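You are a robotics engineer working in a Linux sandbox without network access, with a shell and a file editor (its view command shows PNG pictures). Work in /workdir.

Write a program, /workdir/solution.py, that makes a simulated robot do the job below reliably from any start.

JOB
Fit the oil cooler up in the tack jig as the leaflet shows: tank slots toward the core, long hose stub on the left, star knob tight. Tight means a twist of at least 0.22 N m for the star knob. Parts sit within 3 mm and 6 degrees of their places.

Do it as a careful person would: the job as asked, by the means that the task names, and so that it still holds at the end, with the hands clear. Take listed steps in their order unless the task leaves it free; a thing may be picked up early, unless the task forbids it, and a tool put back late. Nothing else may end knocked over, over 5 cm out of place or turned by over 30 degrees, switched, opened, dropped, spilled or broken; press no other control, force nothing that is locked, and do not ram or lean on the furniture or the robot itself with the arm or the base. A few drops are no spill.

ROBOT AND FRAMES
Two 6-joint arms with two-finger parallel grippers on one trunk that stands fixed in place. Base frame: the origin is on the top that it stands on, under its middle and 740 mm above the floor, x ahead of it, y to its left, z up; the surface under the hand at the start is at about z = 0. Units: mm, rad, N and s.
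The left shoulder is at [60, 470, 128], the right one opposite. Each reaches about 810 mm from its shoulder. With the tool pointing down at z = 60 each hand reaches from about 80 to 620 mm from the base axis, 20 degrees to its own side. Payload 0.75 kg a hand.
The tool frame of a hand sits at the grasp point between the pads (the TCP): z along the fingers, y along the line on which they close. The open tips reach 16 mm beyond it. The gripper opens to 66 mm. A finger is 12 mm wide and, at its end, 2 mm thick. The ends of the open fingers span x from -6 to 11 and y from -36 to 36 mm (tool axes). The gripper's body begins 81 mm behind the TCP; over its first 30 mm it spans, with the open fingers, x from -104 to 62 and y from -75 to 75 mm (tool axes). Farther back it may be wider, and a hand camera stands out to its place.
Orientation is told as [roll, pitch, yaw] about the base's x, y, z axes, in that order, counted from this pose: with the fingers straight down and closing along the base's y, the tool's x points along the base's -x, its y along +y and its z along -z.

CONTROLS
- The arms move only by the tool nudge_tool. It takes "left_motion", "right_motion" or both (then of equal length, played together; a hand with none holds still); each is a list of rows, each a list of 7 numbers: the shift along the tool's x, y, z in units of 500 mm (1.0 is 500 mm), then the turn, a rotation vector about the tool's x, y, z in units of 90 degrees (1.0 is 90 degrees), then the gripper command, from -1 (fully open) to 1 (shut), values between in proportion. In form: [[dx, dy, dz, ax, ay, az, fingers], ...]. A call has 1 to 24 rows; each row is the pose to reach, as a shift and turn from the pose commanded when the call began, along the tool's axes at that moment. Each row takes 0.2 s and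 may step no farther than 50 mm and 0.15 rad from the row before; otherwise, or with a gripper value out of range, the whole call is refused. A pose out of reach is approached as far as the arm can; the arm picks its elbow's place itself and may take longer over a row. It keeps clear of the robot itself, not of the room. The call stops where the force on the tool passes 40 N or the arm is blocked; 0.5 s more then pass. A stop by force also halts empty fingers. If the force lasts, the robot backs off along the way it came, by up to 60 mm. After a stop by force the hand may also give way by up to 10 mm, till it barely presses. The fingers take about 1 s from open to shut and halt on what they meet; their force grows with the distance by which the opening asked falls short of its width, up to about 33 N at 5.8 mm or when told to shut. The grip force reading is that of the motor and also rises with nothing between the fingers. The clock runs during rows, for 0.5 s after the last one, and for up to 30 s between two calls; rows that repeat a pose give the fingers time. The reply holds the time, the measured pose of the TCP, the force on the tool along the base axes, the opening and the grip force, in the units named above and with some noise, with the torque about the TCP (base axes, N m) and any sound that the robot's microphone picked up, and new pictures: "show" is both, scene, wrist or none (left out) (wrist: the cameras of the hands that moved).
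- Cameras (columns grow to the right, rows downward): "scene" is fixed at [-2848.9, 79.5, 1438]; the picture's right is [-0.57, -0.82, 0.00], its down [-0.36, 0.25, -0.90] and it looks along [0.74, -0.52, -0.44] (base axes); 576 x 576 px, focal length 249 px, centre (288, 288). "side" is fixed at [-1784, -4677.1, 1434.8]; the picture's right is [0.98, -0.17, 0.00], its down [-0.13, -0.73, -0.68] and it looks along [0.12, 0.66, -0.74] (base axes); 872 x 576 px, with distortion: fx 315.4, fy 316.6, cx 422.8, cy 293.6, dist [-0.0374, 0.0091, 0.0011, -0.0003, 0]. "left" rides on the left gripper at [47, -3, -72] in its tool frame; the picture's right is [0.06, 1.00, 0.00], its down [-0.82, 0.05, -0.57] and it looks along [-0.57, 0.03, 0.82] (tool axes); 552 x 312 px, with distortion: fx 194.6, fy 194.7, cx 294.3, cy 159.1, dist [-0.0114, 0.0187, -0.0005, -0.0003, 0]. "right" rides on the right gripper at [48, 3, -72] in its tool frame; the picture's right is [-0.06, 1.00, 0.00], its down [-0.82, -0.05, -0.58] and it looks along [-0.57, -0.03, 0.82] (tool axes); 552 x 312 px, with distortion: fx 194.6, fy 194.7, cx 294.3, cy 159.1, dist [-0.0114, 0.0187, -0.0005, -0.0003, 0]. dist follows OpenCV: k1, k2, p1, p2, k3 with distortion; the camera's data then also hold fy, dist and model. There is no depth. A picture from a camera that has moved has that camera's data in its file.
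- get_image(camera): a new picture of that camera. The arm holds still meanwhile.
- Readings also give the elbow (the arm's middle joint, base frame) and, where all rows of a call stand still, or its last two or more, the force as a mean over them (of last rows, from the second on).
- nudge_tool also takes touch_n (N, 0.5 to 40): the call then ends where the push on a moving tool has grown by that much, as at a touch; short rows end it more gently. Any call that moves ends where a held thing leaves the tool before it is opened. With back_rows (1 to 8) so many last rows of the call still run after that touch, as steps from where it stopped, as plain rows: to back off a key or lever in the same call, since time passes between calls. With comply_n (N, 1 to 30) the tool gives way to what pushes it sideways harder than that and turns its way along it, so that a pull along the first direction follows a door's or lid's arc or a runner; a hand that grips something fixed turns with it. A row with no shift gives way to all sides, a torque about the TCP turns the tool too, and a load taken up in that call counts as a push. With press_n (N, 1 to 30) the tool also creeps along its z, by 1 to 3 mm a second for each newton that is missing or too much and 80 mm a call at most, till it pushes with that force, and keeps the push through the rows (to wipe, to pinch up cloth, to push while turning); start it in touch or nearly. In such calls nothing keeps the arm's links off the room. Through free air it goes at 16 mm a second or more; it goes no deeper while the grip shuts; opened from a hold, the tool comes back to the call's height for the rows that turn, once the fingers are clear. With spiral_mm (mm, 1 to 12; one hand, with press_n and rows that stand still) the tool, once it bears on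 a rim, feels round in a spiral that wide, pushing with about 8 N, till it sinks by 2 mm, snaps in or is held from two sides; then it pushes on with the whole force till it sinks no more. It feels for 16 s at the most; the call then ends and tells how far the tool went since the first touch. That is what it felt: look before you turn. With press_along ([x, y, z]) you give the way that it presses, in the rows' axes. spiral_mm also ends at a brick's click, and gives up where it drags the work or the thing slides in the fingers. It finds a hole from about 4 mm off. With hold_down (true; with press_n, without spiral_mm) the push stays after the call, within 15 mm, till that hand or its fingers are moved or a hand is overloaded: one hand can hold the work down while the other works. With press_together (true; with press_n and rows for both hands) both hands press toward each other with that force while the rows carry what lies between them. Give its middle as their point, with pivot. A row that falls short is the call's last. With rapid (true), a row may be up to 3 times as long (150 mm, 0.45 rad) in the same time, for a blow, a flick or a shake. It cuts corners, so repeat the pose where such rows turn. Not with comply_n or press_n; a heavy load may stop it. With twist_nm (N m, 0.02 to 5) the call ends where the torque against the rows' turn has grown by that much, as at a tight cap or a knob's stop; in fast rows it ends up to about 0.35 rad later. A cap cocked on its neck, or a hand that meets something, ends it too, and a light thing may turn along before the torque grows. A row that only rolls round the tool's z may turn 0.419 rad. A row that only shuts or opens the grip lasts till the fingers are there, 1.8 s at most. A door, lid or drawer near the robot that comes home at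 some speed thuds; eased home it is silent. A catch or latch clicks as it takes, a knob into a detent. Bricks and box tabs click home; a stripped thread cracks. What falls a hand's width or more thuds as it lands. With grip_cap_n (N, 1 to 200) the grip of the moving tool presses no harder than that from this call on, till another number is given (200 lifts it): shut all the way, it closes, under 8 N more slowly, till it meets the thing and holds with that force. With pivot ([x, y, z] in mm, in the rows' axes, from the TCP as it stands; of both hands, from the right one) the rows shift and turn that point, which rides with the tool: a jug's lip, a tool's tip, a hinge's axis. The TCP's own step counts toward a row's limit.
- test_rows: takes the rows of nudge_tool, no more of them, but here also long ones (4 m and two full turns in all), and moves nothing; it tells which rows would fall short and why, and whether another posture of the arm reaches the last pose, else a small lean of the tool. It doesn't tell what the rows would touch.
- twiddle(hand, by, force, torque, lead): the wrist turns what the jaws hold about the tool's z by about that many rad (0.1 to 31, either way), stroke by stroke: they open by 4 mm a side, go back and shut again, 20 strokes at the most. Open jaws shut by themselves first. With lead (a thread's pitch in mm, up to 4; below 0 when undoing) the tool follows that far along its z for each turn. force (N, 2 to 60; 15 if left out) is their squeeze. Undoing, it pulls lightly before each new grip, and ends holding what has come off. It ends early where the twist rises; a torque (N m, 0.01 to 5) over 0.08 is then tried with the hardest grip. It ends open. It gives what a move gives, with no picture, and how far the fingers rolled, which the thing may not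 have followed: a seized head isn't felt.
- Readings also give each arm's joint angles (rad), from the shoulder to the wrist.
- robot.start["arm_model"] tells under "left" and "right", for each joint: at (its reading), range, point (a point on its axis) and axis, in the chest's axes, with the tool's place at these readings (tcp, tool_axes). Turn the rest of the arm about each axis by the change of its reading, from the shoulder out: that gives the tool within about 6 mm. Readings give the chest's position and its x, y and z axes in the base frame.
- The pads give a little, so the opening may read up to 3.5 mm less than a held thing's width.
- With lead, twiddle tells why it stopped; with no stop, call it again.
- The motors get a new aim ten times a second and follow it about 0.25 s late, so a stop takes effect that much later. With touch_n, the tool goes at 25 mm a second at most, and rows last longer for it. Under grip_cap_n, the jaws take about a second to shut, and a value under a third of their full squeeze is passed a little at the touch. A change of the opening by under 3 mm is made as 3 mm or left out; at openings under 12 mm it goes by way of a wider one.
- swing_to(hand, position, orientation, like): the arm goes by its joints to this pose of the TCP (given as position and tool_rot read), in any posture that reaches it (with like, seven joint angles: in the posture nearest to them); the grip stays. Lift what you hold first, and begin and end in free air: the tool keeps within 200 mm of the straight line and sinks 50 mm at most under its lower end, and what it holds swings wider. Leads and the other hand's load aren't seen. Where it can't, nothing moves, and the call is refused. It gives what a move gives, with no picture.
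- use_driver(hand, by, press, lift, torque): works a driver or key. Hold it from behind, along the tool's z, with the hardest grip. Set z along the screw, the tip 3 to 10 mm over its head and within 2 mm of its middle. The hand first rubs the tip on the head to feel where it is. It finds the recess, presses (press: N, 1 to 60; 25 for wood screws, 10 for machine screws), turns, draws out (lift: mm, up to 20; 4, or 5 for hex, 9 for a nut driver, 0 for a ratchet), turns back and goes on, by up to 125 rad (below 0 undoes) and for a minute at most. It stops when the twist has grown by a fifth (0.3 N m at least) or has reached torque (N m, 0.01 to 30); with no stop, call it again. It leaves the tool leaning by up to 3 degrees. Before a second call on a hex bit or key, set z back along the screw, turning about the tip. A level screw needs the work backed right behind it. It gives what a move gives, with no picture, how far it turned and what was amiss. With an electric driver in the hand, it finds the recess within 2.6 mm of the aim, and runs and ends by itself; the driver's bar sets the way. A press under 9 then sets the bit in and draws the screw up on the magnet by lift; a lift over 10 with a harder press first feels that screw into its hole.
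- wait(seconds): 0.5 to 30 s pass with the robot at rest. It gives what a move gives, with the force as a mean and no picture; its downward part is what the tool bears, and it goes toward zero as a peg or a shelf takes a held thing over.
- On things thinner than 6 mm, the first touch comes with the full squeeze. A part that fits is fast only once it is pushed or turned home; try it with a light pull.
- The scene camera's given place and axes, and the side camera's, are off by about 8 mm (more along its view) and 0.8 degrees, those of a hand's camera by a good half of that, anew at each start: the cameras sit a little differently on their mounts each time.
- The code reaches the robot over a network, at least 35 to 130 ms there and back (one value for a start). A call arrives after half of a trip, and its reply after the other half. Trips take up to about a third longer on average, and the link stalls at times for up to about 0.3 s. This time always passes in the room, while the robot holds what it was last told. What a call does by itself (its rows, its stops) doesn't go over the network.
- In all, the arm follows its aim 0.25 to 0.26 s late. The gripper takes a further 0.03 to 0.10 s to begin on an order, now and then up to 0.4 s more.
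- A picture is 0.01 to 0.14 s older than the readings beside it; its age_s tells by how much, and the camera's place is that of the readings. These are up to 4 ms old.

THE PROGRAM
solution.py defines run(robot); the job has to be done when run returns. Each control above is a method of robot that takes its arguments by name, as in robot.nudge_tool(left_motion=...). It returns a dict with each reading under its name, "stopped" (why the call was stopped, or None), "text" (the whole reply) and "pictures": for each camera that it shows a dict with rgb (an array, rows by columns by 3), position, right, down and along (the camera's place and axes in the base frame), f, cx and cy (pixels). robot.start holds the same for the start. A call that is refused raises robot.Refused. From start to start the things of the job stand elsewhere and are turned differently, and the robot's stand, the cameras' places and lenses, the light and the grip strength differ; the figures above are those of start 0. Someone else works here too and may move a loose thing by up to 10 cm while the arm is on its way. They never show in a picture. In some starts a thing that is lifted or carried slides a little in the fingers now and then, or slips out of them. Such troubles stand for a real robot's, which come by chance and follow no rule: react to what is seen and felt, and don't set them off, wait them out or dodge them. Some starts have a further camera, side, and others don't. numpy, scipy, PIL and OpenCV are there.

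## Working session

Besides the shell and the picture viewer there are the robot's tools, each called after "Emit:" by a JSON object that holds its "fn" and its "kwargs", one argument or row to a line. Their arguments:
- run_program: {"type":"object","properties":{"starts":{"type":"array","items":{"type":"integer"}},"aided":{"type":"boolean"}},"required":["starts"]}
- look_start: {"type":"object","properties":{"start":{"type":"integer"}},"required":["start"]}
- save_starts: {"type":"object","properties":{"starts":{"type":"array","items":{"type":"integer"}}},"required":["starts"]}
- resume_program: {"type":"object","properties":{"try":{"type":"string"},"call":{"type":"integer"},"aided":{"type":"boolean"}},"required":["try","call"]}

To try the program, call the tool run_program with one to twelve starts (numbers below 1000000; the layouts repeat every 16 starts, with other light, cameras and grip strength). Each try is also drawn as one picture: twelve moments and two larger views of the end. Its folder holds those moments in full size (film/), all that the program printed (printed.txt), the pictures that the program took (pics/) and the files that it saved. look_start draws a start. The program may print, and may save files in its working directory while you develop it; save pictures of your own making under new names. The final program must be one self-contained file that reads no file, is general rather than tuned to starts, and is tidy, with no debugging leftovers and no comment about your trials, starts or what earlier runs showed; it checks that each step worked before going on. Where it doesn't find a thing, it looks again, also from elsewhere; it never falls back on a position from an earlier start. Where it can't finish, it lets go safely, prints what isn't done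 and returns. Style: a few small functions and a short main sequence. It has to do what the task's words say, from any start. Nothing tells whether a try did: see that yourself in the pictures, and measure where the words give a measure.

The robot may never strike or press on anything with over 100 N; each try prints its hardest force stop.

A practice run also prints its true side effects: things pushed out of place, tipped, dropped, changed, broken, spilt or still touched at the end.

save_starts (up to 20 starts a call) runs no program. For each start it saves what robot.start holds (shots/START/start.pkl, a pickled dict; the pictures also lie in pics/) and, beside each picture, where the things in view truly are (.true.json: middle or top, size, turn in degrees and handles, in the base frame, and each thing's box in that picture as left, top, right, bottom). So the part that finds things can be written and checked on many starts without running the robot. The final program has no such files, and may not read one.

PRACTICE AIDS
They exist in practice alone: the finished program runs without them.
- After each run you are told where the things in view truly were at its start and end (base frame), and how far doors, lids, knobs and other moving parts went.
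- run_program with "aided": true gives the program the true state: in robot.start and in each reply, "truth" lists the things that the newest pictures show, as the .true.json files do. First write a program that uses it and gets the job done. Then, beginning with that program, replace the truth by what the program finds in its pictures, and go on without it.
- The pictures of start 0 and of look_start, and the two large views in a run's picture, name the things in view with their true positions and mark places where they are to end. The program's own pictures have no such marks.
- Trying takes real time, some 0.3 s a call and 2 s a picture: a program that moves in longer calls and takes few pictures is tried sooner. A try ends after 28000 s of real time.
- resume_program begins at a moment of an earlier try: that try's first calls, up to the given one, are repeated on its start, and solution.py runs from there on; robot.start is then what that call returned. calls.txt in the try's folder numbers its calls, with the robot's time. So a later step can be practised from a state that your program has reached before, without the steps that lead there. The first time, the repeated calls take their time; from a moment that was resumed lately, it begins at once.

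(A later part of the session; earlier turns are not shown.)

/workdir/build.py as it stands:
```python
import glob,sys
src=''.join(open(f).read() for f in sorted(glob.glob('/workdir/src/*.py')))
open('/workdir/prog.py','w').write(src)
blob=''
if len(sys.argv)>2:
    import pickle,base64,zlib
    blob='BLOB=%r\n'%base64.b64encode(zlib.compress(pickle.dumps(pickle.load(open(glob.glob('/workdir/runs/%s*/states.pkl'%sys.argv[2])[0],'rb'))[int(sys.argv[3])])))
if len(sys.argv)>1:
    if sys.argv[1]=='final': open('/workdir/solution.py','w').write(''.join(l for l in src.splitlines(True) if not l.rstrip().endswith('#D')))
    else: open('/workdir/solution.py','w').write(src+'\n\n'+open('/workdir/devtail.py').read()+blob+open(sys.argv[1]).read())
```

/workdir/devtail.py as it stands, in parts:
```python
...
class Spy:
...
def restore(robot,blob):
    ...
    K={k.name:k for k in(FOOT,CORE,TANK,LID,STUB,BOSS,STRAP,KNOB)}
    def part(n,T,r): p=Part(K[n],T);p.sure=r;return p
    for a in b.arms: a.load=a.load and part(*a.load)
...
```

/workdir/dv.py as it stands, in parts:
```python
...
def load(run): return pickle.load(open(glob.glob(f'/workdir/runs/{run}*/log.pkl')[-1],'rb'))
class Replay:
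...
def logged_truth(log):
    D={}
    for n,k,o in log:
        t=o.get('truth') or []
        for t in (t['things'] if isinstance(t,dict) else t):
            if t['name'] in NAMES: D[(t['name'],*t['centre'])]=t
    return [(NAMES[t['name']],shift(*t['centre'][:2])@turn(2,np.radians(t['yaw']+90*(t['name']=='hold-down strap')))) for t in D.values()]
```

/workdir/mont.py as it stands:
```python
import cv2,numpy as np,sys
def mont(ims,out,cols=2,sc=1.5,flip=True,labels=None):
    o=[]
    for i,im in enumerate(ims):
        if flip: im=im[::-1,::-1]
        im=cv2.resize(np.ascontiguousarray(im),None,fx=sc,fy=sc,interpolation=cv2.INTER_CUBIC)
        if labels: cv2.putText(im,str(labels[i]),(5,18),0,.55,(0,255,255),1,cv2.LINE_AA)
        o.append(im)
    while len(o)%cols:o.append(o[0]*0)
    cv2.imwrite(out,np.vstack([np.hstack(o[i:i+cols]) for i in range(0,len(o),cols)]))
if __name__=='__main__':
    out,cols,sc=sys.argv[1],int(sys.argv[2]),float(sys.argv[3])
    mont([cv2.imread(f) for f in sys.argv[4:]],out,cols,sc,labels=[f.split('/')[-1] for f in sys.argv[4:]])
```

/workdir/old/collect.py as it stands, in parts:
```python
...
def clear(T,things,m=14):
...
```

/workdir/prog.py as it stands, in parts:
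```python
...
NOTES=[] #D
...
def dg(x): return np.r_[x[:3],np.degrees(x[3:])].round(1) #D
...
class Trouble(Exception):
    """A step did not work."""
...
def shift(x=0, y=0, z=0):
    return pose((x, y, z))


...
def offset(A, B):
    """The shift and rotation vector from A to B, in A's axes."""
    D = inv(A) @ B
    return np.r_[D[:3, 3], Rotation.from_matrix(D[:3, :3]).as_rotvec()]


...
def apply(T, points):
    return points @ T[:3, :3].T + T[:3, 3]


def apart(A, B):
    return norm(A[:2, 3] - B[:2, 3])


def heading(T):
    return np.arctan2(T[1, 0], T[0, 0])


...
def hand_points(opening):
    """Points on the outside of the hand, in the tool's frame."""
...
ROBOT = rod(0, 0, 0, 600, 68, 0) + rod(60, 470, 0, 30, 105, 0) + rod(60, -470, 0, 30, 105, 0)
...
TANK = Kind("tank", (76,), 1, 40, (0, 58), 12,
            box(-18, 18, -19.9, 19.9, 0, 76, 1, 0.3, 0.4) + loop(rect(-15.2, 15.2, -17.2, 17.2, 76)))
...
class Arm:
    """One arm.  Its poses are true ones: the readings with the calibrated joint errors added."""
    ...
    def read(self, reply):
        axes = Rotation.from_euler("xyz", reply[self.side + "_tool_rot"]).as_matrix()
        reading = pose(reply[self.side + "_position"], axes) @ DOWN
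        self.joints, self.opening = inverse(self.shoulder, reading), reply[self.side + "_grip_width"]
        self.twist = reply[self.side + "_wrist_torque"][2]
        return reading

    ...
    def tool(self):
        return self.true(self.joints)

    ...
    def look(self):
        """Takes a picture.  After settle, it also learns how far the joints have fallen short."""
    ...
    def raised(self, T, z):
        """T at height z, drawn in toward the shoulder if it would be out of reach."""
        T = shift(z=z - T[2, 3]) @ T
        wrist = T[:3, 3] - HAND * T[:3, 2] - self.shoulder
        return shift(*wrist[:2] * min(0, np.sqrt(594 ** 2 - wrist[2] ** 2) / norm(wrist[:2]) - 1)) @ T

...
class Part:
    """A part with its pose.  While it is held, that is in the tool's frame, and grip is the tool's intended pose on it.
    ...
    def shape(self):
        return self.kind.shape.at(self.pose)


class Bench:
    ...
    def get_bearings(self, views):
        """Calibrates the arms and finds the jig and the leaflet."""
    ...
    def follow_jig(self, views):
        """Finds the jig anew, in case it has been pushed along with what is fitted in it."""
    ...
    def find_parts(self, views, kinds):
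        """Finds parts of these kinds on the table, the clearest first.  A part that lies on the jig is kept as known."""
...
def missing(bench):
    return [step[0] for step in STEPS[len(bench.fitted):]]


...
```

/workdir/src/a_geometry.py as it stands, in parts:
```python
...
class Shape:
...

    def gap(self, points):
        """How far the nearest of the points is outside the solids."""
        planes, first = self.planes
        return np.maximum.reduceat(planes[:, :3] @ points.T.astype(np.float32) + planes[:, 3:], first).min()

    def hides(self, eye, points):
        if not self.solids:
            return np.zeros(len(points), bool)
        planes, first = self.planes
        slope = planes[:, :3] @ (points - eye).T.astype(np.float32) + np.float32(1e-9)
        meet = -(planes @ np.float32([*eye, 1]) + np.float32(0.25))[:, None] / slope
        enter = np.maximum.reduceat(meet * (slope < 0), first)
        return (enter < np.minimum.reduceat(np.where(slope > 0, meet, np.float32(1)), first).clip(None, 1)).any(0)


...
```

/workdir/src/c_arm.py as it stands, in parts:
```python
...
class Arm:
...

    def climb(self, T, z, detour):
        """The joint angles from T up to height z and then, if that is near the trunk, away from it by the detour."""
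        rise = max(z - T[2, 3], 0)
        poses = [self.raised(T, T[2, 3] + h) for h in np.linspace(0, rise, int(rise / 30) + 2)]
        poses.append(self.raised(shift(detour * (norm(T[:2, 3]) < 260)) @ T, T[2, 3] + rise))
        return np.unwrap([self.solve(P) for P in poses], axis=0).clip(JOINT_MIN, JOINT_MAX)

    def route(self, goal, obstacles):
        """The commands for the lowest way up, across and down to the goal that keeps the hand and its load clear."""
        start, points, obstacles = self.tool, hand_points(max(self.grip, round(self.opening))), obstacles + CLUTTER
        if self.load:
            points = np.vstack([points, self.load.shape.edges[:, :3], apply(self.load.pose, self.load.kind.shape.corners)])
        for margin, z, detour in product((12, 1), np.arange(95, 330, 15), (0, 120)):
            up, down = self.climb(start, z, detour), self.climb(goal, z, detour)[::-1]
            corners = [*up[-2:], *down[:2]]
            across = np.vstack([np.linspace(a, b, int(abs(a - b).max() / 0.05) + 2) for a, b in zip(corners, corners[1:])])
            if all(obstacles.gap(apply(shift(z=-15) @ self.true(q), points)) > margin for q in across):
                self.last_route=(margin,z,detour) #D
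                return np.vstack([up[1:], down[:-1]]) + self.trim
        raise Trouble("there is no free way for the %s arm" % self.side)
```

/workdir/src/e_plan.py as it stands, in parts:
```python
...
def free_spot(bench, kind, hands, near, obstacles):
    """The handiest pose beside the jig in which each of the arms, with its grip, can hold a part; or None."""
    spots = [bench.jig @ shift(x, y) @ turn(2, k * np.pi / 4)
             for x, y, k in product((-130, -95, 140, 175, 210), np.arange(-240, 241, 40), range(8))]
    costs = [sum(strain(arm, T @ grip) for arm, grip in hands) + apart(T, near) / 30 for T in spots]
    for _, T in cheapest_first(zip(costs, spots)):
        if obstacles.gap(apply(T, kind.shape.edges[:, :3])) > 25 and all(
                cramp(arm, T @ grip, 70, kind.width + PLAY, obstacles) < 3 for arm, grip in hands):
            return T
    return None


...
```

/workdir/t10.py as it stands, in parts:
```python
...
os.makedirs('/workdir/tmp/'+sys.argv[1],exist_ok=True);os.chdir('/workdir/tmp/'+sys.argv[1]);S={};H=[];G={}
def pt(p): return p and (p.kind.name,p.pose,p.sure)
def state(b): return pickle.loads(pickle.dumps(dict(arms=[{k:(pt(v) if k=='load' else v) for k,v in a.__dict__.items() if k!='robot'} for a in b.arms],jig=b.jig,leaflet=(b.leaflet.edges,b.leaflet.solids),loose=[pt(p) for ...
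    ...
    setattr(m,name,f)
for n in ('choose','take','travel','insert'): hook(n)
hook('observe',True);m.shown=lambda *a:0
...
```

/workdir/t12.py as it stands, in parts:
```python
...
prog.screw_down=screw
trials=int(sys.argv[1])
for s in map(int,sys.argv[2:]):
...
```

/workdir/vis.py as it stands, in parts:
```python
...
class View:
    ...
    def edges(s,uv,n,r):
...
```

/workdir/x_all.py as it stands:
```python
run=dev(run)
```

```bash
cd /workdir && python3 - <<'E'
import re
p='src/a_geometry.py';s=open(p).read()
old=s[s.index('    def gap(self, points):'):s.index('    def hides(self')]
new='''    def gap(self, points):
        """How far the nearest of the points is outside the solids, up to 100 mm."""
        planes, first = self.planes
        low, high = points.min(0), points.max(0)
        bounds = planes[:, :3].clip(0) @ low + planes[:, :3].clip(None, 0) @ high + planes[:, 3]
        gap, points = 100.0, np.vstack([points.T, np.ones(len(points))])
        for bound, k in sorted(zip(np.maximum.reduceat(bounds, first), range(len(first)))):
            if bound < gap:
                gap = min(gap, (self.solids[k] @ points).max(0).min())
        return gap

'''
s=s.replace(old,new);open(p,'w').write(s)
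E
python3 build.py; export OMP_NUM_THREADS=1 OPENBLAS_NUM_THREADS=1; timeout 500 python3 -m cProfile -s cumtime t12.py 1 1 | head -25
```

```text
1 0 relays 1 maxcost 58.21 tight routes 0 zmax 245 rows 1267 13s
         3550758 function calls (3531165 primitive calls) in 14.785 seconds

   Ordered by: cumulative time

   ncalls  tottime  percall  cumtime  percall filename:lineno(function)
    380/1    0.012    0.000   14.787   14.787 {built-in method builtins.exec}
        1    0.002    0.002   14.787   14.787 t12.py:1(<module>)
       11    0.003    0.000   12.651    1.150 prog.py:1150(fit_part)
       27    0.009    0.000    6.820    0.253 prog.py:897(travel)
      101    0.123    0.001    5.101    0.051 prog.py:522(play)
       76    0.002    0.000    4.448    0.059 prog.py:537(go)
       11    0.001    0.000    4.125    0.375 prog.py:1030(insert)
       56    0.012    0.000    3.975    0.071 __init__.py:1(<module>)
       12    0.005    0.000    3.837    0.320 prog.py:863(choose)
       13    0.000    0.000    3.568    0.274 t12.py:20(close_on)
       13    0.002    0.000    3.568    0.274 prog.py:941(close_on)
       39    0.005    0.000    3.562    0.091 prog.py:552(settle)
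       36    0.028    0.001    3.493    0.097 prog.py:594(route)
       12    0.001    0.000    3.314    0.276 prog.py:965(take)
    13756    1.033    0.000    3.300    0.000 prog.py:451(inverse)
    12244    0.061    0.000    3.005    0.000 prog.py:491(solve)
        2    0.002    0.001    2.773    1.386 prog.py:850(relay_plans)
1190/1163    0.006    0.000    2.772    0.002 {built-in method builtins.all}
    11897    0.670    0.000    2.633    0.000 prog.py:446(forward)
```

```bash
cd /workdir && export OMP_NUM_THREADS=1 OPENBLAS_NUM_THREADS=1; (timeout 560 python3 t12.py 4 0 1 2 3 4 5 6 7 > tmp/a.txt 2>&1 & timeout 560 python3 t12.py 4 8 9 10 11 12 13 14 15 > tmp/b.txt 2>&1; wait); cat tmp/a.txt tmp/b.txt
```

```text
0 0 relays 1 maxcost 61.0 tight routes 0 zmax 245 rows 1258 12s
0 1 relays 1 maxcost 65.86 tight routes 0 zmax 245 rows 1259 11s
0 2 relays 2 maxcost 61.73 tight routes 0 zmax 245 rows 1387 10s
0 3 relays 2 maxcost 61.83 tight routes 0 zmax 245 rows 1406 12s
1 0 relays 1 maxcost 58.21 tight routes 0 zmax 245 rows 1267 10s
1 1 relays 1 maxcost 60.25 tight routes 0 zmax 245 rows 1290 12s
1 2 relays 1 maxcost 58.21 tight routes 0 zmax 245 rows 1282 10s
1 3 relays 1 maxcost 58.21 tight routes 0 zmax 245 rows 1276 10s
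2 0 relays 1 maxcost 62.35 tight routes 2 zmax 245 rows 1310 12s
2 1 relays 1 maxcost 61.8 tight routes 0 zmax 245 rows 1308 10s
2 2 relays 1 maxcost 62.35 tight routes 0 zmax 245 rows 1315 10s
2 3 relays 1 maxcost 63.81 tight routes 2 zmax 245 rows 1304 11s
3 0 relays 2 maxcost 67.95 tight routes 1 zmax 245 rows 1345 8s
3 1 relays 2 maxcost 70.92 tight routes 1 zmax 245 rows 1386 8s
3 2 relays 2 maxcost 67.95 tight routes 1 zmax 245 rows 1364 8s
3 3 relays 2 maxcost 67.95 tight routes 1 zmax 245 rows 1352 8s
4 0 relays 2 maxcost 58.18 tight routes 1 zmax 245 rows 1385 10s
4 1 relays 2 maxcost 58.18 tight routes 1 zmax 245 rows 1357 10s
4 2 relays 2 maxcost 58.51 tight routes 3 zmax 245 rows 1408 11s
4 3 relays 1 maxcost 58.18 tight routes 1 zmax 245 rows 1278 9s
5 0 relays 3 maxcost 83.21 tight routes 0 zmax 245 rows 1529 9s
5 1 relays 3 maxcost 83.21 tight routes 0 zmax 245 rows 1530 9s
5 2 relays 2 maxcost 83.21 tight routes 0 zmax 245 rows 1405 8s
5 3 relays 3 maxcost 77.95 tight routes 0 zmax 245 rows 1498 8s
6 0 relays 2 maxcost 62.65 tight routes 1 zmax 245 rows 1421 13s
6 1 relays 2 maxcost 62.65 tight routes 1 zmax 245 rows 1402 14s
6 2 relays 1 maxcost 62.65 tight routes 1 zmax 245 rows 1288 12s
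6 3 relays 2 maxcost 62.65 tight routes 1 zmax 245 rows 1415 13s
7 0 relays 1 maxcost 55.72 tight routes 1 zmax 245 rows 1320 10s
7 1 relays 1 maxcost 55.72 tight routes 1 zmax 245 rows 1330 10s
7 2 relays 2 maxcost 69.75 tight routes 1 zmax 245 rows 1411 12s
7 3 relays 1 maxcost 55.72 tight routes 1 zmax 245 rows 1333 11s
8 0 relays 2 maxcost 65.77 tight routes 0 zmax 245 rows 1429 11s
8 1 relays 2 maxcost 65.77 tight routes 0 zmax 245 rows 1449 10s
8 2 relays 2 maxcost 65.77 tight routes 0 zmax 245 rows 1407 10s
8 3 relays 2 maxcost 65.77 tight routes 0 zmax 245 rows 1433 10s
9 0 relays 3 maxcost 64.44 tight routes 0 zmax 245 rows 1491 11s
9 1 relays 2 maxcost 54.08 tight routes 0 zmax 245 rows 1379 10s
9 2 relays 3 maxcost 67.87 tight routes 0 zmax 245 rows 1489 11s
9 3 relays 3 maxcost 61.09 tight routes 0 zmax 245 rows 1460 11s
10 0 relays 4 maxcost 61.17 tight routes 0 zmax 245 rows 1608 13s
10 1 relays 4 maxcost 61.17 tight routes 0 zmax 245 rows 1615 12s
10 2 relays 3 maxcost 61.17 tight routes 0 zmax 245 rows 1547 10s
10 3 relays 3 maxcost 61.17 tight routes 0 zmax 245 rows 1523 10s
11 0 relays 2 maxcost 74.09 tight routes 2 zmax 245 rows 1444 9s
11 1 relays 2 maxcost 76.08 tight routes 2 zmax 245 rows 1447 9s
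11 2 relays 3 maxcost 75.87 tight routes 2 zmax 245 rows 1534 11s
11 3 relays 2 maxcost 74.09 tight routes 0 zmax 245 rows 1437 8s
12 0 relays 1 maxcost 58.82 tight routes 1 zmax 245 rows 1302 9s
12 1 relays 1 maxcost 59.86 tight routes 1 zmax 245 rows 1307 9s
12 2 relays 1 maxcost 58.82 tight routes 1 zmax 245 rows 1294 9s
12 3 relays 1 maxcost 58.82 tight routes 1 zmax 245 rows 1297 9s
13 0 relays 3 maxcost 77.48 tight routes 0 zmax 245 rows 1457 11s
13 1 relays 2 maxcost 59.27 tight routes 0 zmax 245 rows 1370 9s
13 2 relays 3 maxcost 77.48 tight routes 0 zmax 245 rows 1488 12s
13 3 relays 3 maxcost 77.48 tight routes 0 zmax 245 rows 1463 13s
14 0 relays 3 maxcost 65.06 tight routes 0 zmax 245 rows 1503 10s
14 1 relays 3 maxcost 65.06 tight routes 0 zmax 245 rows 1507 10s
14 2 relays 4 maxcost 65.06 tight routes 0 zmax 245 rows 1562 12s
14 3 relays 4 maxcost 65.06 tight routes 0 zmax 245 rows 1618 12s
15 0 relays 2 maxcost 70.44 tight routes 2 zmax 245 rows 1374 13s
15 1 relays 3 maxcost 70.44 tight routes 2 zmax 320 rows 1410 16s strap: there is no free way for the right arm []
15 2 relays 3 maxcost 70.44 tight routes 2 zmax 245 rows 1449 15s
15 3 relays 3 maxcost 70.02 tight routes 0 zmax 245 rows 1462 15s
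```

```bash
cd /workdir && export OMP_NUM_THREADS=1 OPENBLAS_NUM_THREADS=1; python3 - <<'E'
s=open('t12.py').read()
s=s.replace("trials=int","""orr=Arm.route
def route(s,goal,obs):
    try: r=orr(s,goal,obs);m=s.last_route
    except Trouble: m=(0,320,0);r=None
    if m[0]<12 and 'V' in __import__('os').environ:
        pts=hand_points(max(s.grip,round(s.opening)))
        if s.load: pts=np.vstack([pts,s.load.shape.edges[:,:3]])
        print('  ',s.side,m,s.load and s.load.kind.name,s.tool[:3,3].round(),goal[:3,3].round(),'leaf',b.leaflet.edges[[0,-1],:2].round().ravel(),[[round(o.gap(apply(shift(z=-15)@s.raised(X,z),pts))) for z in (X[2,3],200,300)] for X in (s.tool,goal) for o in (b.leaflet,ROBOT)])
    if r is None: raise Trouble('no way')
    return r
Arm.route=route
trials=int""",1)
open('t12.py','w').write(s)
E
(V=1 timeout 560 python3 t12.py 1 2 3 4 6 7 > tmp/a.txt 2>&1 & V=1 timeout 560 python3 t12.py 2 11 12 15 > tmp/b.txt 2>&1; wait); cat tmp/a.txt tmp/b.txt
```

```text
   right (1, np.int64(110), 0) None [ 236. -433.  280.] [  77. -107.   59.] leaf [598. -56. 590. 362.] [[100, 100, 100], [100, 100, 100], [100, 100, 100], [6, 6, 6]]
   right (1, np.int64(125), 0) short boss [  77. -107.   27.] [249. -46. 145.] leaf [598. -56. 590. 362.] [[100, 100, 100], [6, 6, 6], [100, 100, 100], [100, 100, 100]]
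2 0 relays 1 maxcost 62.35 tight routes 2 zmax 245 rows 1310 12s
   right (1, np.int64(110), 0) star knob [ 196. -163.   28.] [149.  55.  52.] leaf [ 618. -214.  618.  204.] [[100, 100, 100], [81, 81, 81], [100, 100, 100], [11, 9, -6]]
   right (1, np.int64(110), 0) None [149.  55.  67.] [ 236. -433.  280.] leaf [ 618. -214.  618.  204.] [[100, 100, 100], [11, 9, -6], [100, 100, 100], [100, 100, 100]]
3 0 relays 2 maxcost 67.95 tight routes 1 zmax 245 rows 1345 10s
   right (1, np.int64(140), 0) star knob [ 266. -336.   28.] [149.  55.  52.] leaf [ 616. -203.  594.  215.] [[100, 100, 100], [78, 100, 100], [100, 100, 100], [11, 9, -6]]
   right (1, np.int64(110), 0) None [149.  55.  67.] [ 236. -433.  280.] leaf [ 616. -203.  594.  215.] [[100, 100, 100], [11, 9, -6], [100, 100, 100], [100, 100, 100]]
4 0 relays 2 maxcost 58.18 tight routes 1 zmax 245 rows 1385 12s
   right (1, np.int64(140), 0) star knob [ 260. -291.   28.] [149.  55.  52.] leaf [ 572. -252.  594.  166.] [[100, 100, 100], [100, 100, 100], [100, 100, 100], [11, 9, -6]]
   right (1, np.int64(110), 0) None [149.  55.  67.] [ 236. -433.  280.] leaf [ 572. -252.  594.  166.] [[100, 100, 100], [11, 9, -6], [100, 100, 100], [100, 100, 100]]
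6 0 relays 2 maxcost 62.65 tight routes 1 zmax 245 rows 1421 13s
Traceback (most recent call last):
  File "/workdir/t12.py", line 65, in <module>
    try: fit_part(b,kind)
         ~~~~~~~~^^^^^^^^
  File "/workdir/prog.py", line 1161, in fit_part
    put_down(bench, plan.arm, plan.goal)
    ~~~~~~~~^^^^^^^^^^^^^^^^^^^^^^^^^^^^
  File "/workdir/prog.py", line 1005, in put_down
    travel(bench, arm, shift(z=12) @ above @ inv(part.pose))
    ~~~~~~^^^^^^^^^^^^^^^^^^^^^^^^^^^^^^^^^^^^^^^^^^^^^^^^^^
  File "/workdir/prog.py", line 899, in travel
    arm.settle(T, arm.route(T, bench.things()))
                  ~~~~~~~~~^^^^^^^^^^^^^^^^^^^
  File "/workdir/t12.py", line 36, in route
    print('  ',s.side,m,s.load and s.load.kind.name,s.tool[:3,3].round(),goal[:3,3].round(),'leaf',b.leaflet.edges[[0,-1],:2].round().ravel(),[[round(o.gap(apply(shift(z=-15)@s.raised(X,z),pts))) for z in (X[2,3],200,300)] for X in (s.tool,goal) for o in (b.leaflet,ROBOT)])
                                                                                                   ~~~~~~~~~~~~~~~^^^^^^^^^^^
IndexError: index 0 is out of bounds for axis 0 with size 0
Traceback (most recent call last):
  File "/workdir/t12.py", line 65, in <module>
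    try: fit_part(b,kind)
         ~~~~~~~~^^^^^^^^
  File "/workdir/prog.py", line 1158, in fit_part
    take(bench, plan)
    ~~~~^^^^^^^^^^^^^
  File "/workdir/prog.py", line 968, in take
    close_on(bench, arm, part, plan.grip)
    ~~~~~~~~^^^^^^^^^^^^^^^^^^^^^^^^^^^^^
  File "/workdir/t12.py", line 20, in close_on
    def close_on(b,a,p,g): a.want=p.kind.width;oc(b,a,p,g)
                                               ~~^^^^^^^^^
  File "/workdir/prog.py", line 945, in close_on
    travel(bench, arm, shift(z=lift) @ part.pose @ grip)
    ~~~~~~^^^^^^^^^^^^^^^^^^^^^^^^^^^^^^^^^^^^^^^^^^^^^^
  File "/workdir/prog.py", line 899, in travel
    arm.settle(T, arm.route(T, bench.things()))
                  ~~~~~~~~~^^^^^^^^^^^^^^^^^^^
  File "/workdir/t12.py", line 36, in route
    print('  ',s.side,m,s.load and s.load.kind.name,s.tool[:3,3].round(),goal[:3,3].round(),'leaf',b.leaflet.edges[[0,-1],:2].round().ravel(),[[round(o.gap(apply(shift(z=-15)@s.raised(X,z),pts))) for z in (X[2,3],200,300)] for X in (s.tool,goal) for o in (b.leaflet,ROBOT)])
                                                                                                   ~~~~~~~~~~~~~~~^^^^^^^^^^^
IndexError: index 0 is out of bounds for axis 0 with size 0
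```

```bash
cd /workdir && export OMP_NUM_THREADS=1 OPENBLAS_NUM_THREADS=1; sed -i "s/'leaf',b.leaflet.edges\[\[0,-1\],:2\].round().ravel(),//; s/for o in (b.leaflet,ROBOT)/for o in (b.leaflet+CLUTTER.at(shift(z=-300)),ROBOT)/" t12.py
(V=1 timeout 560 python3 t12.py 1 7 11 12 > tmp/a.txt 2>&1 & V=1 timeout 560 python3 t12.py 2 15 > tmp/b.txt 2>&1; wait); cat tmp/a.txt tmp/b.txt
```

```text
   right (1, np.int64(155), 0) star knob [ 380. -314.   28.] [149.  55.  52.] [[100, 100, 100], [100, 100, 100], [100, 100, 100], [11, 9, -6]]
   right (1, np.int64(110), 0) None [149.  55.  67.] [ 236. -433.  280.] [[100, 100, 100], [11, 9, -6], [100, 100, 100], [100, 100, 100]]
7 0 relays 1 maxcost 55.72 tight routes 1 zmax 245 rows 1320 10s
   right (1, np.int64(110), 0) None [ 236. -433.  280.] [  33. -146.   51.] [[100, 100, 100], [100, 100, 100], [100, 100, 100], [6, 6, 6]]
   right (1, np.int64(110), 120) foot plate [  33. -146.   22.] [249. -46.  66.] [[100, 100, 100], [6, 6, 6], [100, 100, 100], [100, 100, 100]]
11 0 relays 2 maxcost 74.09 tight routes 2 zmax 245 rows 1444 11s
   right (1, np.int64(155), 0) star knob [ 421. -194.   28.] [149.  55.  52.] [[100, 100, 100], [100, 100, 100], [100, 100, 100], [11, 9, -6]]
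   right (1, np.int64(110), 0) None [149.  55.  67.] [ 236. -433.  280.] [[100, 100, 100], [11, 9, -6], [100, 100, 100], [100, 100, 100]]
12 0 relays 1 maxcost 58.82 tight routes 1 zmax 245 rows 1302 12s
   right (1, np.int64(110), 0) None [ 236. -433.  280.] [114. -99.  51.] [[100, 100, 100], [100, 100, 100], [100, 100, 100], [8, 8, 8]]
   right (1, np.int64(110), 0) foot plate [114. -99.  22.] [248. -45.  66.] [[100, 100, 100], [8, 8, 8], [100, 100, 100], [100, 100, 100]]
15 0 relays 2 maxcost 70.44 tight routes 2 zmax 245 rows 1374 13s
   right (1, np.int64(110), 0) None [ 236. -433.  280.] [  66. -105.   51.] [[100, 100, 100], [100, 100, 100], [100, 100, 100], [8, 8, 8]]
   right (1, np.int64(110), 0) foot plate [  66. -105.   22.] [161. -57.  46.] [[100, 100, 100], [8, 8, 8], [100, 100, 100], [57, 57, 57]]
   right (0, 320, 0) strap [  -7. -287.   19.] [119. 130.  43.] [[100, 100, 100], [44, 100, 100], [100, 100, 100], [35, 3, -21]]
15 1 relays 3 maxcost 70.44 tight routes 2 zmax 320 rows 1410 16s strap: no way []
```

```bash
cd /workdir && export OMP_NUM_THREADS=1 OPENBLAS_NUM_THREADS=1; sed -i 's/cramp(arm, T @ grip, 70, kind.width + PLAY, obstacles) < 3/cramp(arm, T @ grip, 120, kind.width + PLAY, obstacles) < 2/' src/e_plan.py && python3 build.py
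(V=1 timeout 560 python3 t12.py 4 0 1 2 3 4 5 6 7 > tmp/a.txt 2>&1 & V=1 timeout 560 python3 t12.py 4 8 9 10 11 12 13 14 15 > tmp/b.txt 2>&1; wait); cat tmp/a.txt tmp/b.txt | awk '/relays/{printf "%s/%s r%s c%s t%s %s| ", $1,$2,$4,$6,$9,substr($0,index($0,$15)); next}{print}' | cut -c1-4000 | sed 's/[0-9]* [0-9] relays[^|]*rows [0-9]* [0-9]*s//g'
```

```text
0/0 r1 c61.0 t0 | 0/1 r1 c65.86 t0 | 0/2 r1 c63.37 t0 | 0/3 r1 c63.0 t0 | 1/0 r1 c58.21 t0 | 1/1 r1 c60.25 t0 | 1/2 r1 c58.21 t0 | 1/3 r1 c58.21 t0 |    right (1, np.int64(110), 0) None [ 236. -433.  280.] [  77. -107.   59.] [[100, 100, 100], [100, 100, 100], [100, 100, 100], [6, 6, 6]]
   right (1, np.int64(125), 0) short boss [  77. -107.   27.] [249. -46. 145.] [[100, 100, 100], [6, 6, 6], [100, 100, 100], [100, 100, 100]]
2/0 r1 c62.35 t2 | 2/1 r1 c61.8 t0 | 2/2 r1 c62.35 t0 |    right (1, np.int64(110), 0) None [ 236. -433.  280.] [  77. -107.   59.] [[100, 100, 100], [100, 100, 100], [100, 100, 100], [6, 6, 6]]
   right (1, np.int64(125), 0) short boss [  77. -107.   27.] [249. -46. 145.] [[100, 100, 100], [6, 6, 6], [100, 100, 100], [100, 100, 100]]
2/3 r1 c63.81 t2 | 3/0 r2 c67.95 t0 | 3/1 r2 c70.92 t0 | 3/2 r2 c67.95 t0 | 3/3 r2 c67.95 t0 | 4/0 r2 c58.18 t0 | 4/1 r2 c58.18 t0 |    left (1, np.int64(110), 120) None [236. 433. 280.] [ 173. -139.   45.] [[100, 100, 100], [100, 100, 100], [100, 100, 100], [21, 1, 1]]
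   left (1, np.int64(140), 0) strap [ 173. -139.   17.] [275.  50. 160.] [[100, 100, 100], [21, 1, 1], [100, 100, 100], [79, 79, 79]]
4/2 r2 c58.51 t2 | 4/3 r1 c58.18 t0 | 5/0 r3 c83.21 t0 | 5/1 r3 c83.21 t0 | 5/2 r2 c83.21 t0 | 5/3 r3 c77.95 t0 | 6/0 r2 c62.65 t0 | 6/1 r2 c62.65 t0 | 6/2 r1 c62.65 t0 | 6/3 r2 c62.65 t0 | 7/0 r1 c55.72 t0 | 7/1 r1 c55.72 t0 | 7/2 r2 c69.75 t0 | 7/3 r1 c55.72 t0 | 8/0 r2 c70.73 t0 | 8/1 r2 c70.73 t0 | 8/2 r2 c70.73 t0 | 8/3 r2 c70.73 t0 | 9/0 r3 c64.44 t0 | 9/1 r2 c54.08 t0 | 9/2 r3 c67.87 t0 | 9/3 r3 c61.09 t0 | 10/0 r4 c61.17 t0 | 10/1 r4 c61.17 t0 | 10/2 r3 c61.17 t0 | 10/3 r3 c61.17 t0 |    right (1, np.int64(110), 0) None [ 236. -433.  280.] [  33. -146.   51.] [[100, 100, 100], [100, 100, 100], [100, 100, 100], [6, 6, 6]]
   right (1, np.int64(110), 120) foot plate [  33. -146.   22.] [249. -46.  66.] [[100, 100, 100], [6, 6, 6], [100, 100, 100], [100, 100, 100]]
11/0 r2 c74.09 t2 |    right (1, np.int64(110), 0) None [ 236. -433.  280.] [  33. -146.   51.] [[100, 100, 100], [100, 100, 100], [100, 100, 100], [6, 6, 6]]
   right (1, np.int64(110), 120) foot plate [  33. -146.   22.] [249. -46.  66.] [[100, 100, 100], [6, 6, 6], [100, 100, 100], [100, 100, 100]]
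11/1 r2 c76.08 t2 |    right (1, np.int64(110), 0) None [ 236. -433.  280.] [  33. -146.   51.] [[100, 100, 100], [100, 100, 100], [100, 100, 100], [6, 6, 6]]
   right (1, np.int64(110), 120) foot plate [  33. -146.   22.] [249. -46.  66.] [[100, 100, 100], [6, 6, 6], [100, 100, 100], [100, 100, 100]]
11/2 r3 c75.87 t2 | 11/3 r2 c74.09 t0 | 12/0 r1 c58.82 t0 | 12/1 r1 c59.86 t0 | 12/2 r1 c58.82 t0 | 12/3 r1 c58.82 t0 | 13/0 r3 c79.36 t0 | 13/1 r2 c59.27 t0 | 13/2 r3 c79.36 t0 | 13/3 r3 c79.36 t0 | 14/0 r3 c71.08 t0 | 14/1 r3 c71.08 t0 | 14/2 r4 c71.08 t0 | 14/3 r4 c71.08 t0 |    right (1, np.int64(110), 0) None [ 236. -433.  280.] [114. -99.  51.] [[100, 100, 100], [100, 100, 100], [100, 100, 100], [8, 8, 8]]
   right (1, np.int64(110), 0) foot plate [114. -99.  22.] [248. -45.  66.] [[100, 100, 100], [8, 8, 8], [100, 100, 100], [100, 100, 100]]
15/0 r2 c76.82 t2 |    right (1, np.int64(110), 0) None [ 236. -433.  280.] [  66. -105.   51.] [[100, 100, 100], [100, 100, 100], [100, 100, 100], [8, 8, 8]]
   right (1, np.int64(110), 0) foot plate [  66. -105.   22.] [161. -57.  46.] [[100, 100, 100], [8, 8, 8], [100, 100, 100], [57, 57, 57]]
   right (0, 320, 0) strap [  -1. -283.   17.] [275.  50. 160.] [[100, 100, 100], [47, 100, 100], [100, 100, 100], [79, 69, 49]]
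15/1 r3 c76.82 t2 strap: no way []|    right (1, np.int64(110), 0) None [ 236. -433.  280.] [126. -54.  51.] [[100, 100, 100], [100, 100, 100], [100, 100, 100], [6, 6, 6]]
   right (1, np.int64(110), 0) foot plate [126. -54.  22.] [157. -57.  46.] [[100, 100, 100], [6, 6, 6], [100, 100, 100], [36, 36, 36]]
15/2 r3 c76.82 t2 | 15/3 r3 c76.31 t0 | 
```

```bash
cd /workdir && export OMP_NUM_THREADS=1 OPENBLAS_NUM_THREADS=1; python3 - <<'E'
p='src/c_arm.py';s=open(p).read()
s=s.replace('''    def climb(self, T, z, detour):
        """The joint angles from T up to height z and then, if that is near the trunk, away from it by the detour."""''','''    def climb(self, T, z, detour):
        """The joint angles from T up to height z and then, with a detour, out to where it is clear of the trunk."""''')
s=s.replace("shift(detour * (norm(T[:2, 3]) < 260)) @ T","shift(detour * max(220 - T[0, 3], 0)) @ T")
s=s.replace("np.arange(95, 330, 15), (0, 120)):","np.arange(95, 330, 15), (False, True)):")
open(p,'w').write(s)
E
python3 build.py
(timeout 560 python3 t12.py 8 2 4 > tmp/a.txt 2>&1 & timeout 560 python3 t12.py 8 11 15 > tmp/b.txt 2>&1; wait); cat tmp/a.txt tmp/b.txt | cut -d' ' -f1,2,4,6,9,11,15-
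```

```text
2 0 1 62.35 2 245
2 1 1 61.8 0 245
2 2 1 62.35 0 245
2 3 1 63.81 2 245
2 4 1 62.35 2 245
2 5 1 63.71 2 245
2 6 1 61.59 2 245
2 7 2 62.35 2 245
4 0 2 58.18 0 245
4 1 2 58.18 0 245
4 2 2 58.51 2 245
4 3 1 58.18 0 245
4 4 1 59.81 0 245
4 5 1 58.18 0 245
4 6 1 58.18 0 245
4 7 1 58.18 0 245
11 0 2 74.09 2 245
11 1 2 76.08 2 245
11 2 3 75.87 2 245
11 3 2 74.09 0 245
11 4 1 74.09 2 185 core: no hand can take the core [[623.0, 299.0]]
11 5 2 74.09 2 245
11 6 2 74.09 2 245
11 7 2 74.09 2 245
15 0 2 76.82 2 245
15 1 3 76.82 2 245
15 2 3 76.82 2 245
15 3 3 76.31 0 245
15 4 2 76.39 2 245
15 5 2 76.82 2 245
15 6 2 61.38 0 245
15 7 2 77.09 2 245
```

```bash
cd /workdir && export OMP_NUM_THREADS=1 OPENBLAS_NUM_THREADS=1; cat > t13.py <<'E'
# replay first survey of runs with the present code
from dv import *
import prog
for run in sys.argv[1:]:
    r=Replay(run);b=Bench(r);NOTES.clear();t0=time.time()
    imgs=[i for i,l in enumerate(r.log) if l[0]=='get_image'][:18];views=[]
    for i in imgs:
        side=r.log[i][1]['camera'];arm=b.arms[side=='right'];arm.read(r.log[i-1][2]);r.i=i-1;views.append(arm.look())
    try: b.get_bearings(views)
    except Trouble as e: print(run,e);continue
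    b.find_parts(views,missing(b))
    J=shift(248.5,50) if b.jig[0,3]>225 else shift(198.5,100)
    tr=logged_truth(r.log[:imgs[-1]+1]);out=[]
    sc={}
    for n in NOTES:
        if n.startswith('found'): sc.setdefault(n[6:9],[]).append(n.split('[')[0].split()[-1])
    for p in b.loose:
        X=J@inv(b.jig)@p.pose;k,T=min(tr,key=lambda t:apart(t[1],X));per=2*np.pi/p.kind.turns/(2 if p.kind is TANK else 1)
        dy=(heading(X)-heading(T)+per/2)%per-per/2
        out.append('%s%s %.1f %.0f (%s)'%(p.kind.name.split()[-1][:4],'' if k.split()[-1]==p.kind.name.split()[-1] else '!!'+k,apart(T,X),np.degrees(dy)*(p.kind.turns<12),sc[p.kind.name[:3] ].pop(0)))
    print(run,'%.0fs'%(time.time()-t0),dg(offset(J,b.jig))[[0,1,5]],len(b.sightings),'leaf',len(b.leaflet.edges)>0,len(b.loose),*out,flush=True)
    b.follow_jig(views);print('   ',NOTES[-1])
E
(python3 t13.py 015_start2 015_start4 015_start5 010_start17 010_start22 009_start15 > tmp/a.txt 2>&1 & python3 t13.py 015_start6 015_start7 015_start10 010_start8 010_start9 007_start3 > tmp/b.txt 2>&1; wait); cat tmp/a.txt tmp/b.txt
```

```text
015_start2 70s [1.9 0.9 0.8] 15 leaf True 11 boss 0.3 -0 (0.81) tank 0.5 -0 (0.76) stra 0.7 -0 (0.75) lid 1.3 1 (0.74) tank 0.7 0 (0.73) lid 1.3 -1 (0.73) core 1.8 -0 (0.69) stub 1.2 -0 (0.66) plat 0.5 0 (0.60) plat 0.8 -0 (0.59) knob 0.6 -1 (0.51)
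    follow [np.float64(0.5562408133454535), np.float64(0.5561655174991129)] [ 0.2 -0.   0.  -0.  -0.   0. ]
015_start4 70s [-2.8 -0.9  0.4] 16 leaf True 11 lid 0.2 -0 (0.78) stub 0.2 -0 (0.76) stra 0.8 0 (0.75) core 1.0 1 (0.74) lid 1.1 -0 (0.74) boss 0.5 0 (0.73) tank 0.4 0 (0.72) tank 0.1 -0 (0.72) plat 0.6 0 (0.68) plat 0.4 0 (0.58) knob 2.0 1 (0.46)
    follow [np.float64(0.5002725331241825), np.float64(0.500238657808743)] [ 0.2  0.1  0.  -0.  -0.   0.1]
015_start5 68s [1.4 2.2 0.2] 16 leaf True 11 boss 0.9 0 (0.81) core 1.5 -0 (0.76) tank 0.7 0 (0.74) lid 1.0 -0 (0.73) stub 1.1 0 (0.72) stra 1.7 0 (0.71) tank 0.1 0 (0.71) plat 0.4 0 (0.68) lid 1.4 -0 (0.67) plat 1.0 0 (0.61) knob 0.8 -3 (0.53)
    follow [np.float64(0.5453481838504608), np.float64(0.5453630709300294)] [ 0.1 -0.  -0.   0.  -0.   0. ]
010_start17 77s [ 1.7 -1.5 -0.1] 17 leaf True 11 core 0.3 -0 (0.80) lid 1.4 -0 (0.79) lid 1.2 -0 (0.79) boss 0.2 0 (0.75) stra 0.6 0 (0.74) tank 0.5 -0 (0.72) stub 0.8 0 (0.69) plat 0.5 0 (0.67) tank 1.3 1 (0.67) knob 0.3 -0 (0.55) plat 1.2 -0 (0.54)
    follow [np.float64(0.4828589841122882), np.float64(0.4827697351831338)] [ 0.2  0.2  0.  -0.  -0.  -0. ]
010_start22 80s [-1.6 -0.9  0.3] 16 leaf True 11 boss 0.8 0 (0.82) lid 0.9 -0 (0.76) stra 0.9 -0 (0.75) stub 0.3 0 (0.74) tank 0.6 1 (0.73) tank 0.0 -0 (0.72) lid 1.4 -1 (0.70) core 2.6 -0 (0.67) plat 0.7 -0 (0.64) plat 0.7 0 (0.61) knob 1.2 -1 (0.48)
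    follow [np.float64(0.5453595616362236), np.float64(0.5454451589531998)] [ 0.2 -0.   0.  -0.  -0.   0. ]
009_start15 76s [ 2.6  0.3 -0. ] 17 leaf True 11 boss 0.6 -0 (0.77) lid 0.4 0 (0.74) tank 0.5 -0 (0.74) core 1.2 -0 (0.72) lid 0.4 0 (0.71) stra 0.6 -0 (0.70) tank 0.7 1 (0.68) stub 1.1 0 (0.66) plat 0.4 -0 (0.61) plat 0.9 0 (0.50) knob 0.6 -0 (0.49)
    follow [np.float64(0.4994713951366696), np.float64(0.4995877236801362)] [-0.   0.1  0.  -0.  -0.  -0. ]
015_start6 70s [-1.  -0.6  0.4] 16 leaf True 11 boss 1.0 0 (0.82) stra 0.8 -0 (0.76) lid 0.8 -0 (0.76) tank 0.5 1 (0.73) stub 0.1 0 (0.73) tank 0.1 -0 (0.72) lid 1.0 -1 (0.71) core 1.6 0 (0.67) plat 0.3 -0 (0.64) plat 0.6 0 (0.60) knob 0.8 -0 (0.49)
    follow [np.float64(0.558430037071093), np.float64(0.5583019830552375)] [ 0.2  0.1  0.  -0.  -0.   0. ]
015_start7 71s [-4.6  0.   0.5] 16 leaf True 11 boss 0.5 0 (0.78) lid 0.3 -0 (0.77) stra 0.8 -0 (0.77) stub 1.4 0 (0.75) tank 0.6 0 (0.71) core 1.3 0 (0.70) tank 0.4 -0 (0.68) lid 0.4 0 (0.67) plat 0.7 0 (0.59) plat 0.1 -0 (0.59) knob 0.5 1 (0.52)
    follow [np.float64(0.5432236429720928), np.float64(0.5432203000447868)] [-0.   0.1  0.  -0.   0.  -0. ]
015_start10 68s [ 0.7 -1.4 -0.5] 15 leaf True 11 lid 1.3 -0 (0.75) boss 2.1 -0 (0.74) core 1.5 -0 (0.73) lid 0.9 0 (0.71) tank 0.2 -0 (0.70) stra 1.5 0 (0.70) tank 0.3 -1 (0.68) plat 0.5 -0 (0.60) plat 0.9 -1 (0.56) stub 1.7 -0 (0.56) knob 0.6 0 (0.48)
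    follow [np.float64(0.43909498947332426), np.float64(0.43903335146525674)] [ 0.1  0.5  0.   0.  -0.   0. ]
010_start8 75s [3.4 1.  0.8] 16 leaf True 11 lid 0.4 -0 (0.79) lid 0.5 0 (0.77) tank 0.6 0 (0.74) boss 2.2 0 (0.72) stub 0.8 -0 (0.72) stra 0.5 -1 (0.71) core 0.2 -0 (0.70) tank 1.4 -1 (0.69) plat 0.7 -1 (0.60) plat 0.8 -0 (0.59) knob 0.7 -1 (0.54)
    follow [np.float64(0.5160673152868924), np.float64(0.516169035369411)] [ 0.1  0.1  0.  -0.  -0.   0. ]
010_start9 79s [-1.2  3.   0.1] 12 leaf True 11 boss 1.1 -0 (0.80) stub 1.4 0 (0.74) lid 1.5 1 (0.74) stra 2.1 0 (0.74) tank 2.6 1 (0.72) lid 2.3 0 (0.72) tank 1.0 0 (0.70) core 0.3 -0 (0.67) plat 0.7 0 (0.63) plat 0.2 0 (0.52) knob 1.9 1 (0.49)
    follow [np.float64(0.47700323853025844), np.float64(0.4770624035963398)] [ 0.   0.1 -0.  -0.   0.  -0.1]
Traceback (most recent call last):
  File "/workdir/t13.py", line 5, in <module>
    r=Replay(run);b=Bench(r);NOTES.clear();t0=time.time()
  File "/workdir/dv.py", line 27, in __init__
    def __init__(s,run): s.log=load(run);s.start=s.log[0][2];s.i=0;s.Refused=Exception
                                                 ~~~~~~~~^^^
KeyError: 2
```

```bash
cd /workdir && python3 - <<'E'
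s=open('devtail.py').read()
s=s.replace("def part(n,T,r): p=Part(K[n],T);p.sure=r;return p","def part(n,T,r,g): p=Part(K[n],T);p.sure=r;p.grip=g;return p")
open('devtail.py','w').write(s)
s=open('t10.py').read()
s=s.replace("(p.kind.name,p.pose,p.sure)","(p.kind.name,p.pose,p.sure,p.grip)").replace("('choose','take','travel','insert')","('choose','take','travel','insert','tighten','clear_hands')")
open('t10.py','w').write(s)
E
python3 build.py x_all.py
```

```text
(no output)
```

Emit:
{"fn": "run_program", "kwargs": {
  "starts": [11,13],
  "aided": true
}}

```text
start 11: the program ran to its end; ended at 15 s after 12 calls; force stops 0; side effects: none; picture: runs/019_start11/film.png
truly, at the start (base frame, mm): small core middle [547.0, 292.0, 43.0], turned 63.0 degrees; hold-down strap middle [508.0, -13.0, 5.0], turned 100.0 degrees; foot plate middle [426.0, 281.0, 8.0], turned -11.0 degrees; slotted tank middle [254.0, 278.0, 38.0], turned -70.0 degrees; tank lid middle [169.0, 293.0, 6.0], turned 109.0 degrees; foot plate middle [48.0, -140.0, 8.0], turned 21.0 degrees; slotted tank middle [293.0, -166.0, 38.0], turned -41.0 degrees; tank lid middle [423.0, 39.0, 6.0], turned -169.0 degrees; long hose stub middle [201.0, 452.0, 22.0], turned -125.0 degrees; short threaded boss middle [366.0, -217.0, 12.0], turned -66.0 degrees; star knob middle [427.0, -315.0, 14.0], turned 136.0 degrees; tack jig middle [271.0, 50.0, 61.0], turned -90.0 degrees
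truly, at the end (base frame, mm): small core middle [547.0, 292.0, 43.0], turned 63.0 degrees; hold-down strap middle [508.0, -13.0, 5.0], turned 100.0 degrees; foot plate middle [426.0, 281.0, 8.0], turned -11.0 degrees; slotted tank middle [254.0, 278.0, 38.0], turned -70.0 degrees; tank lid middle [169.0, 293.0, 6.0], turned 109.0 degrees; foot plate middle [48.0, -140.0, 8.0], turned 21.0 degrees; slotted tank middle [293.0, -166.0, 38.0], turned -41.0 degrees; tank lid middle [423.0, 39.0, 6.0], turned -169.0 degrees; long hose stub middle [201.0, 452.0, 22.0], turned -125.0 degrees; short threaded boss middle [366.0, -217.0, 12.0], turned -66.0 degrees; star knob middle [427.0, -315.0, 14.0], turned 136.0 degrees; tack jig middle [271.0, 50.0, 61.0], turned -90.0 degrees; leaflet middle [744.0, 28.0, 133.0], turned -90.0 degrees
Trouble: the right arm met something on its way.
Trouble: the right arm does not reach far enough.
Trouble: the right arm does not reach far enough.
Trouble: the right arm does not reach far enough.
Trouble: the right arm does not reach far enough.
Trouble: the right arm does not reach far enough.
Trouble: the right arm does not reach far enough.
Trouble: the right arm does not reach far enough.
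Trouble: the right arm does not reach far enough.
Trouble: the right arm does not reach far enough.
Trouble: the right arm does not reach far enough.
Not done: fitting the foot plate, fitting the foot plate, fitting the core, fitting the tank, fitting the tank, fitting the lid, fitting the lid, fitting the long hose stub, fitting the short boss, fitting the strap, fitting the star knob, tightening the star knob.
t 15.3 calls 13 cpu 2

start 13: the program ran to its end; ended at 1129 s after 535 calls; force stops 0; side effects: none; picture: runs/019_start13/film.png
truly, at the start (base frame, mm): small core middle [383.0, 350.0, 43.0], turned 177.0 degrees; hold-down strap middle [429.0, -98.0, 5.0], turned -164.0 degrees; slotted tank middle [282.0, 261.0, 38.0], turned -51.0 degrees; tank lid middle [486.0, 189.0, 6.0], turned 128.0 degrees; foot plate middle [339.0, -257.0, 8.0], turned 2.0 degrees; slotted tank middle [456.0, -312.0, 38.0], turned -79.0 degrees; tank lid middle [390.0, 52.0, 6.0], turned -84.0 degrees; short threaded boss middle [310.0, -186.0, 12.0], turned 22.0 degrees; star knob middle [378.0, -354.0, 14.0], turned -76.0 degrees; tack jig middle [271.0, 50.0, 61.0], turned -90.0 degrees; leaflet middle [688.0, 94.0, 133.0], turned -79.0 degrees
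truly, at the end (base frame, mm): small core middle [248.0, 51.0, 55.0], turned 90.0 degrees; hold-down strap middle [282.0, 50.0, 103.0], turned -90.0 degrees; tank lid middle [249.0, 149.0, 92.0], turned -90.0 degrees; foot plate middle [248.0, -61.0, 20.0], turned -90.0 degrees; slotted tank middle [247.0, -48.0, 54.0], turned -90.0 degrees; tank lid middle [247.0, -48.0, 92.0], turned 90.0 degrees; long hose stub middle [249.0, 149.0, 112.0], turned -134.0 degrees; short threaded boss middle [247.0, -48.0, 102.0], turned 52.0 degrees; star knob middle [290.0, 50.0, 122.0], turned -58.0 degrees; wide fin middle [247.0, -495.0, 5.0], turned -90.0 degrees; wide fin middle [332.0, -495.0, 5.0], turned -90.0 degrees; narrow fin middle [407.0, -495.0, 5.0], turned -90.0 degrees; long bar middle [460.0, -495.0, 5.0], turned -90.0 degrees; long bar middle [505.0, -495.0, 5.0], turned -90.0 degrees; short bar middle [355.0, -685.0, 5.0], turned 0.0 degrees; brazing fixture middle [260.0, -730.0, 47.0], turned -90.0 degrees
Trouble: the lid is not where it was seen.
Trouble: the lid does not go into its seat.
The oil cooler is fitted up and the star knob is tight.
t 1128.6 calls 536 cpu 245
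```

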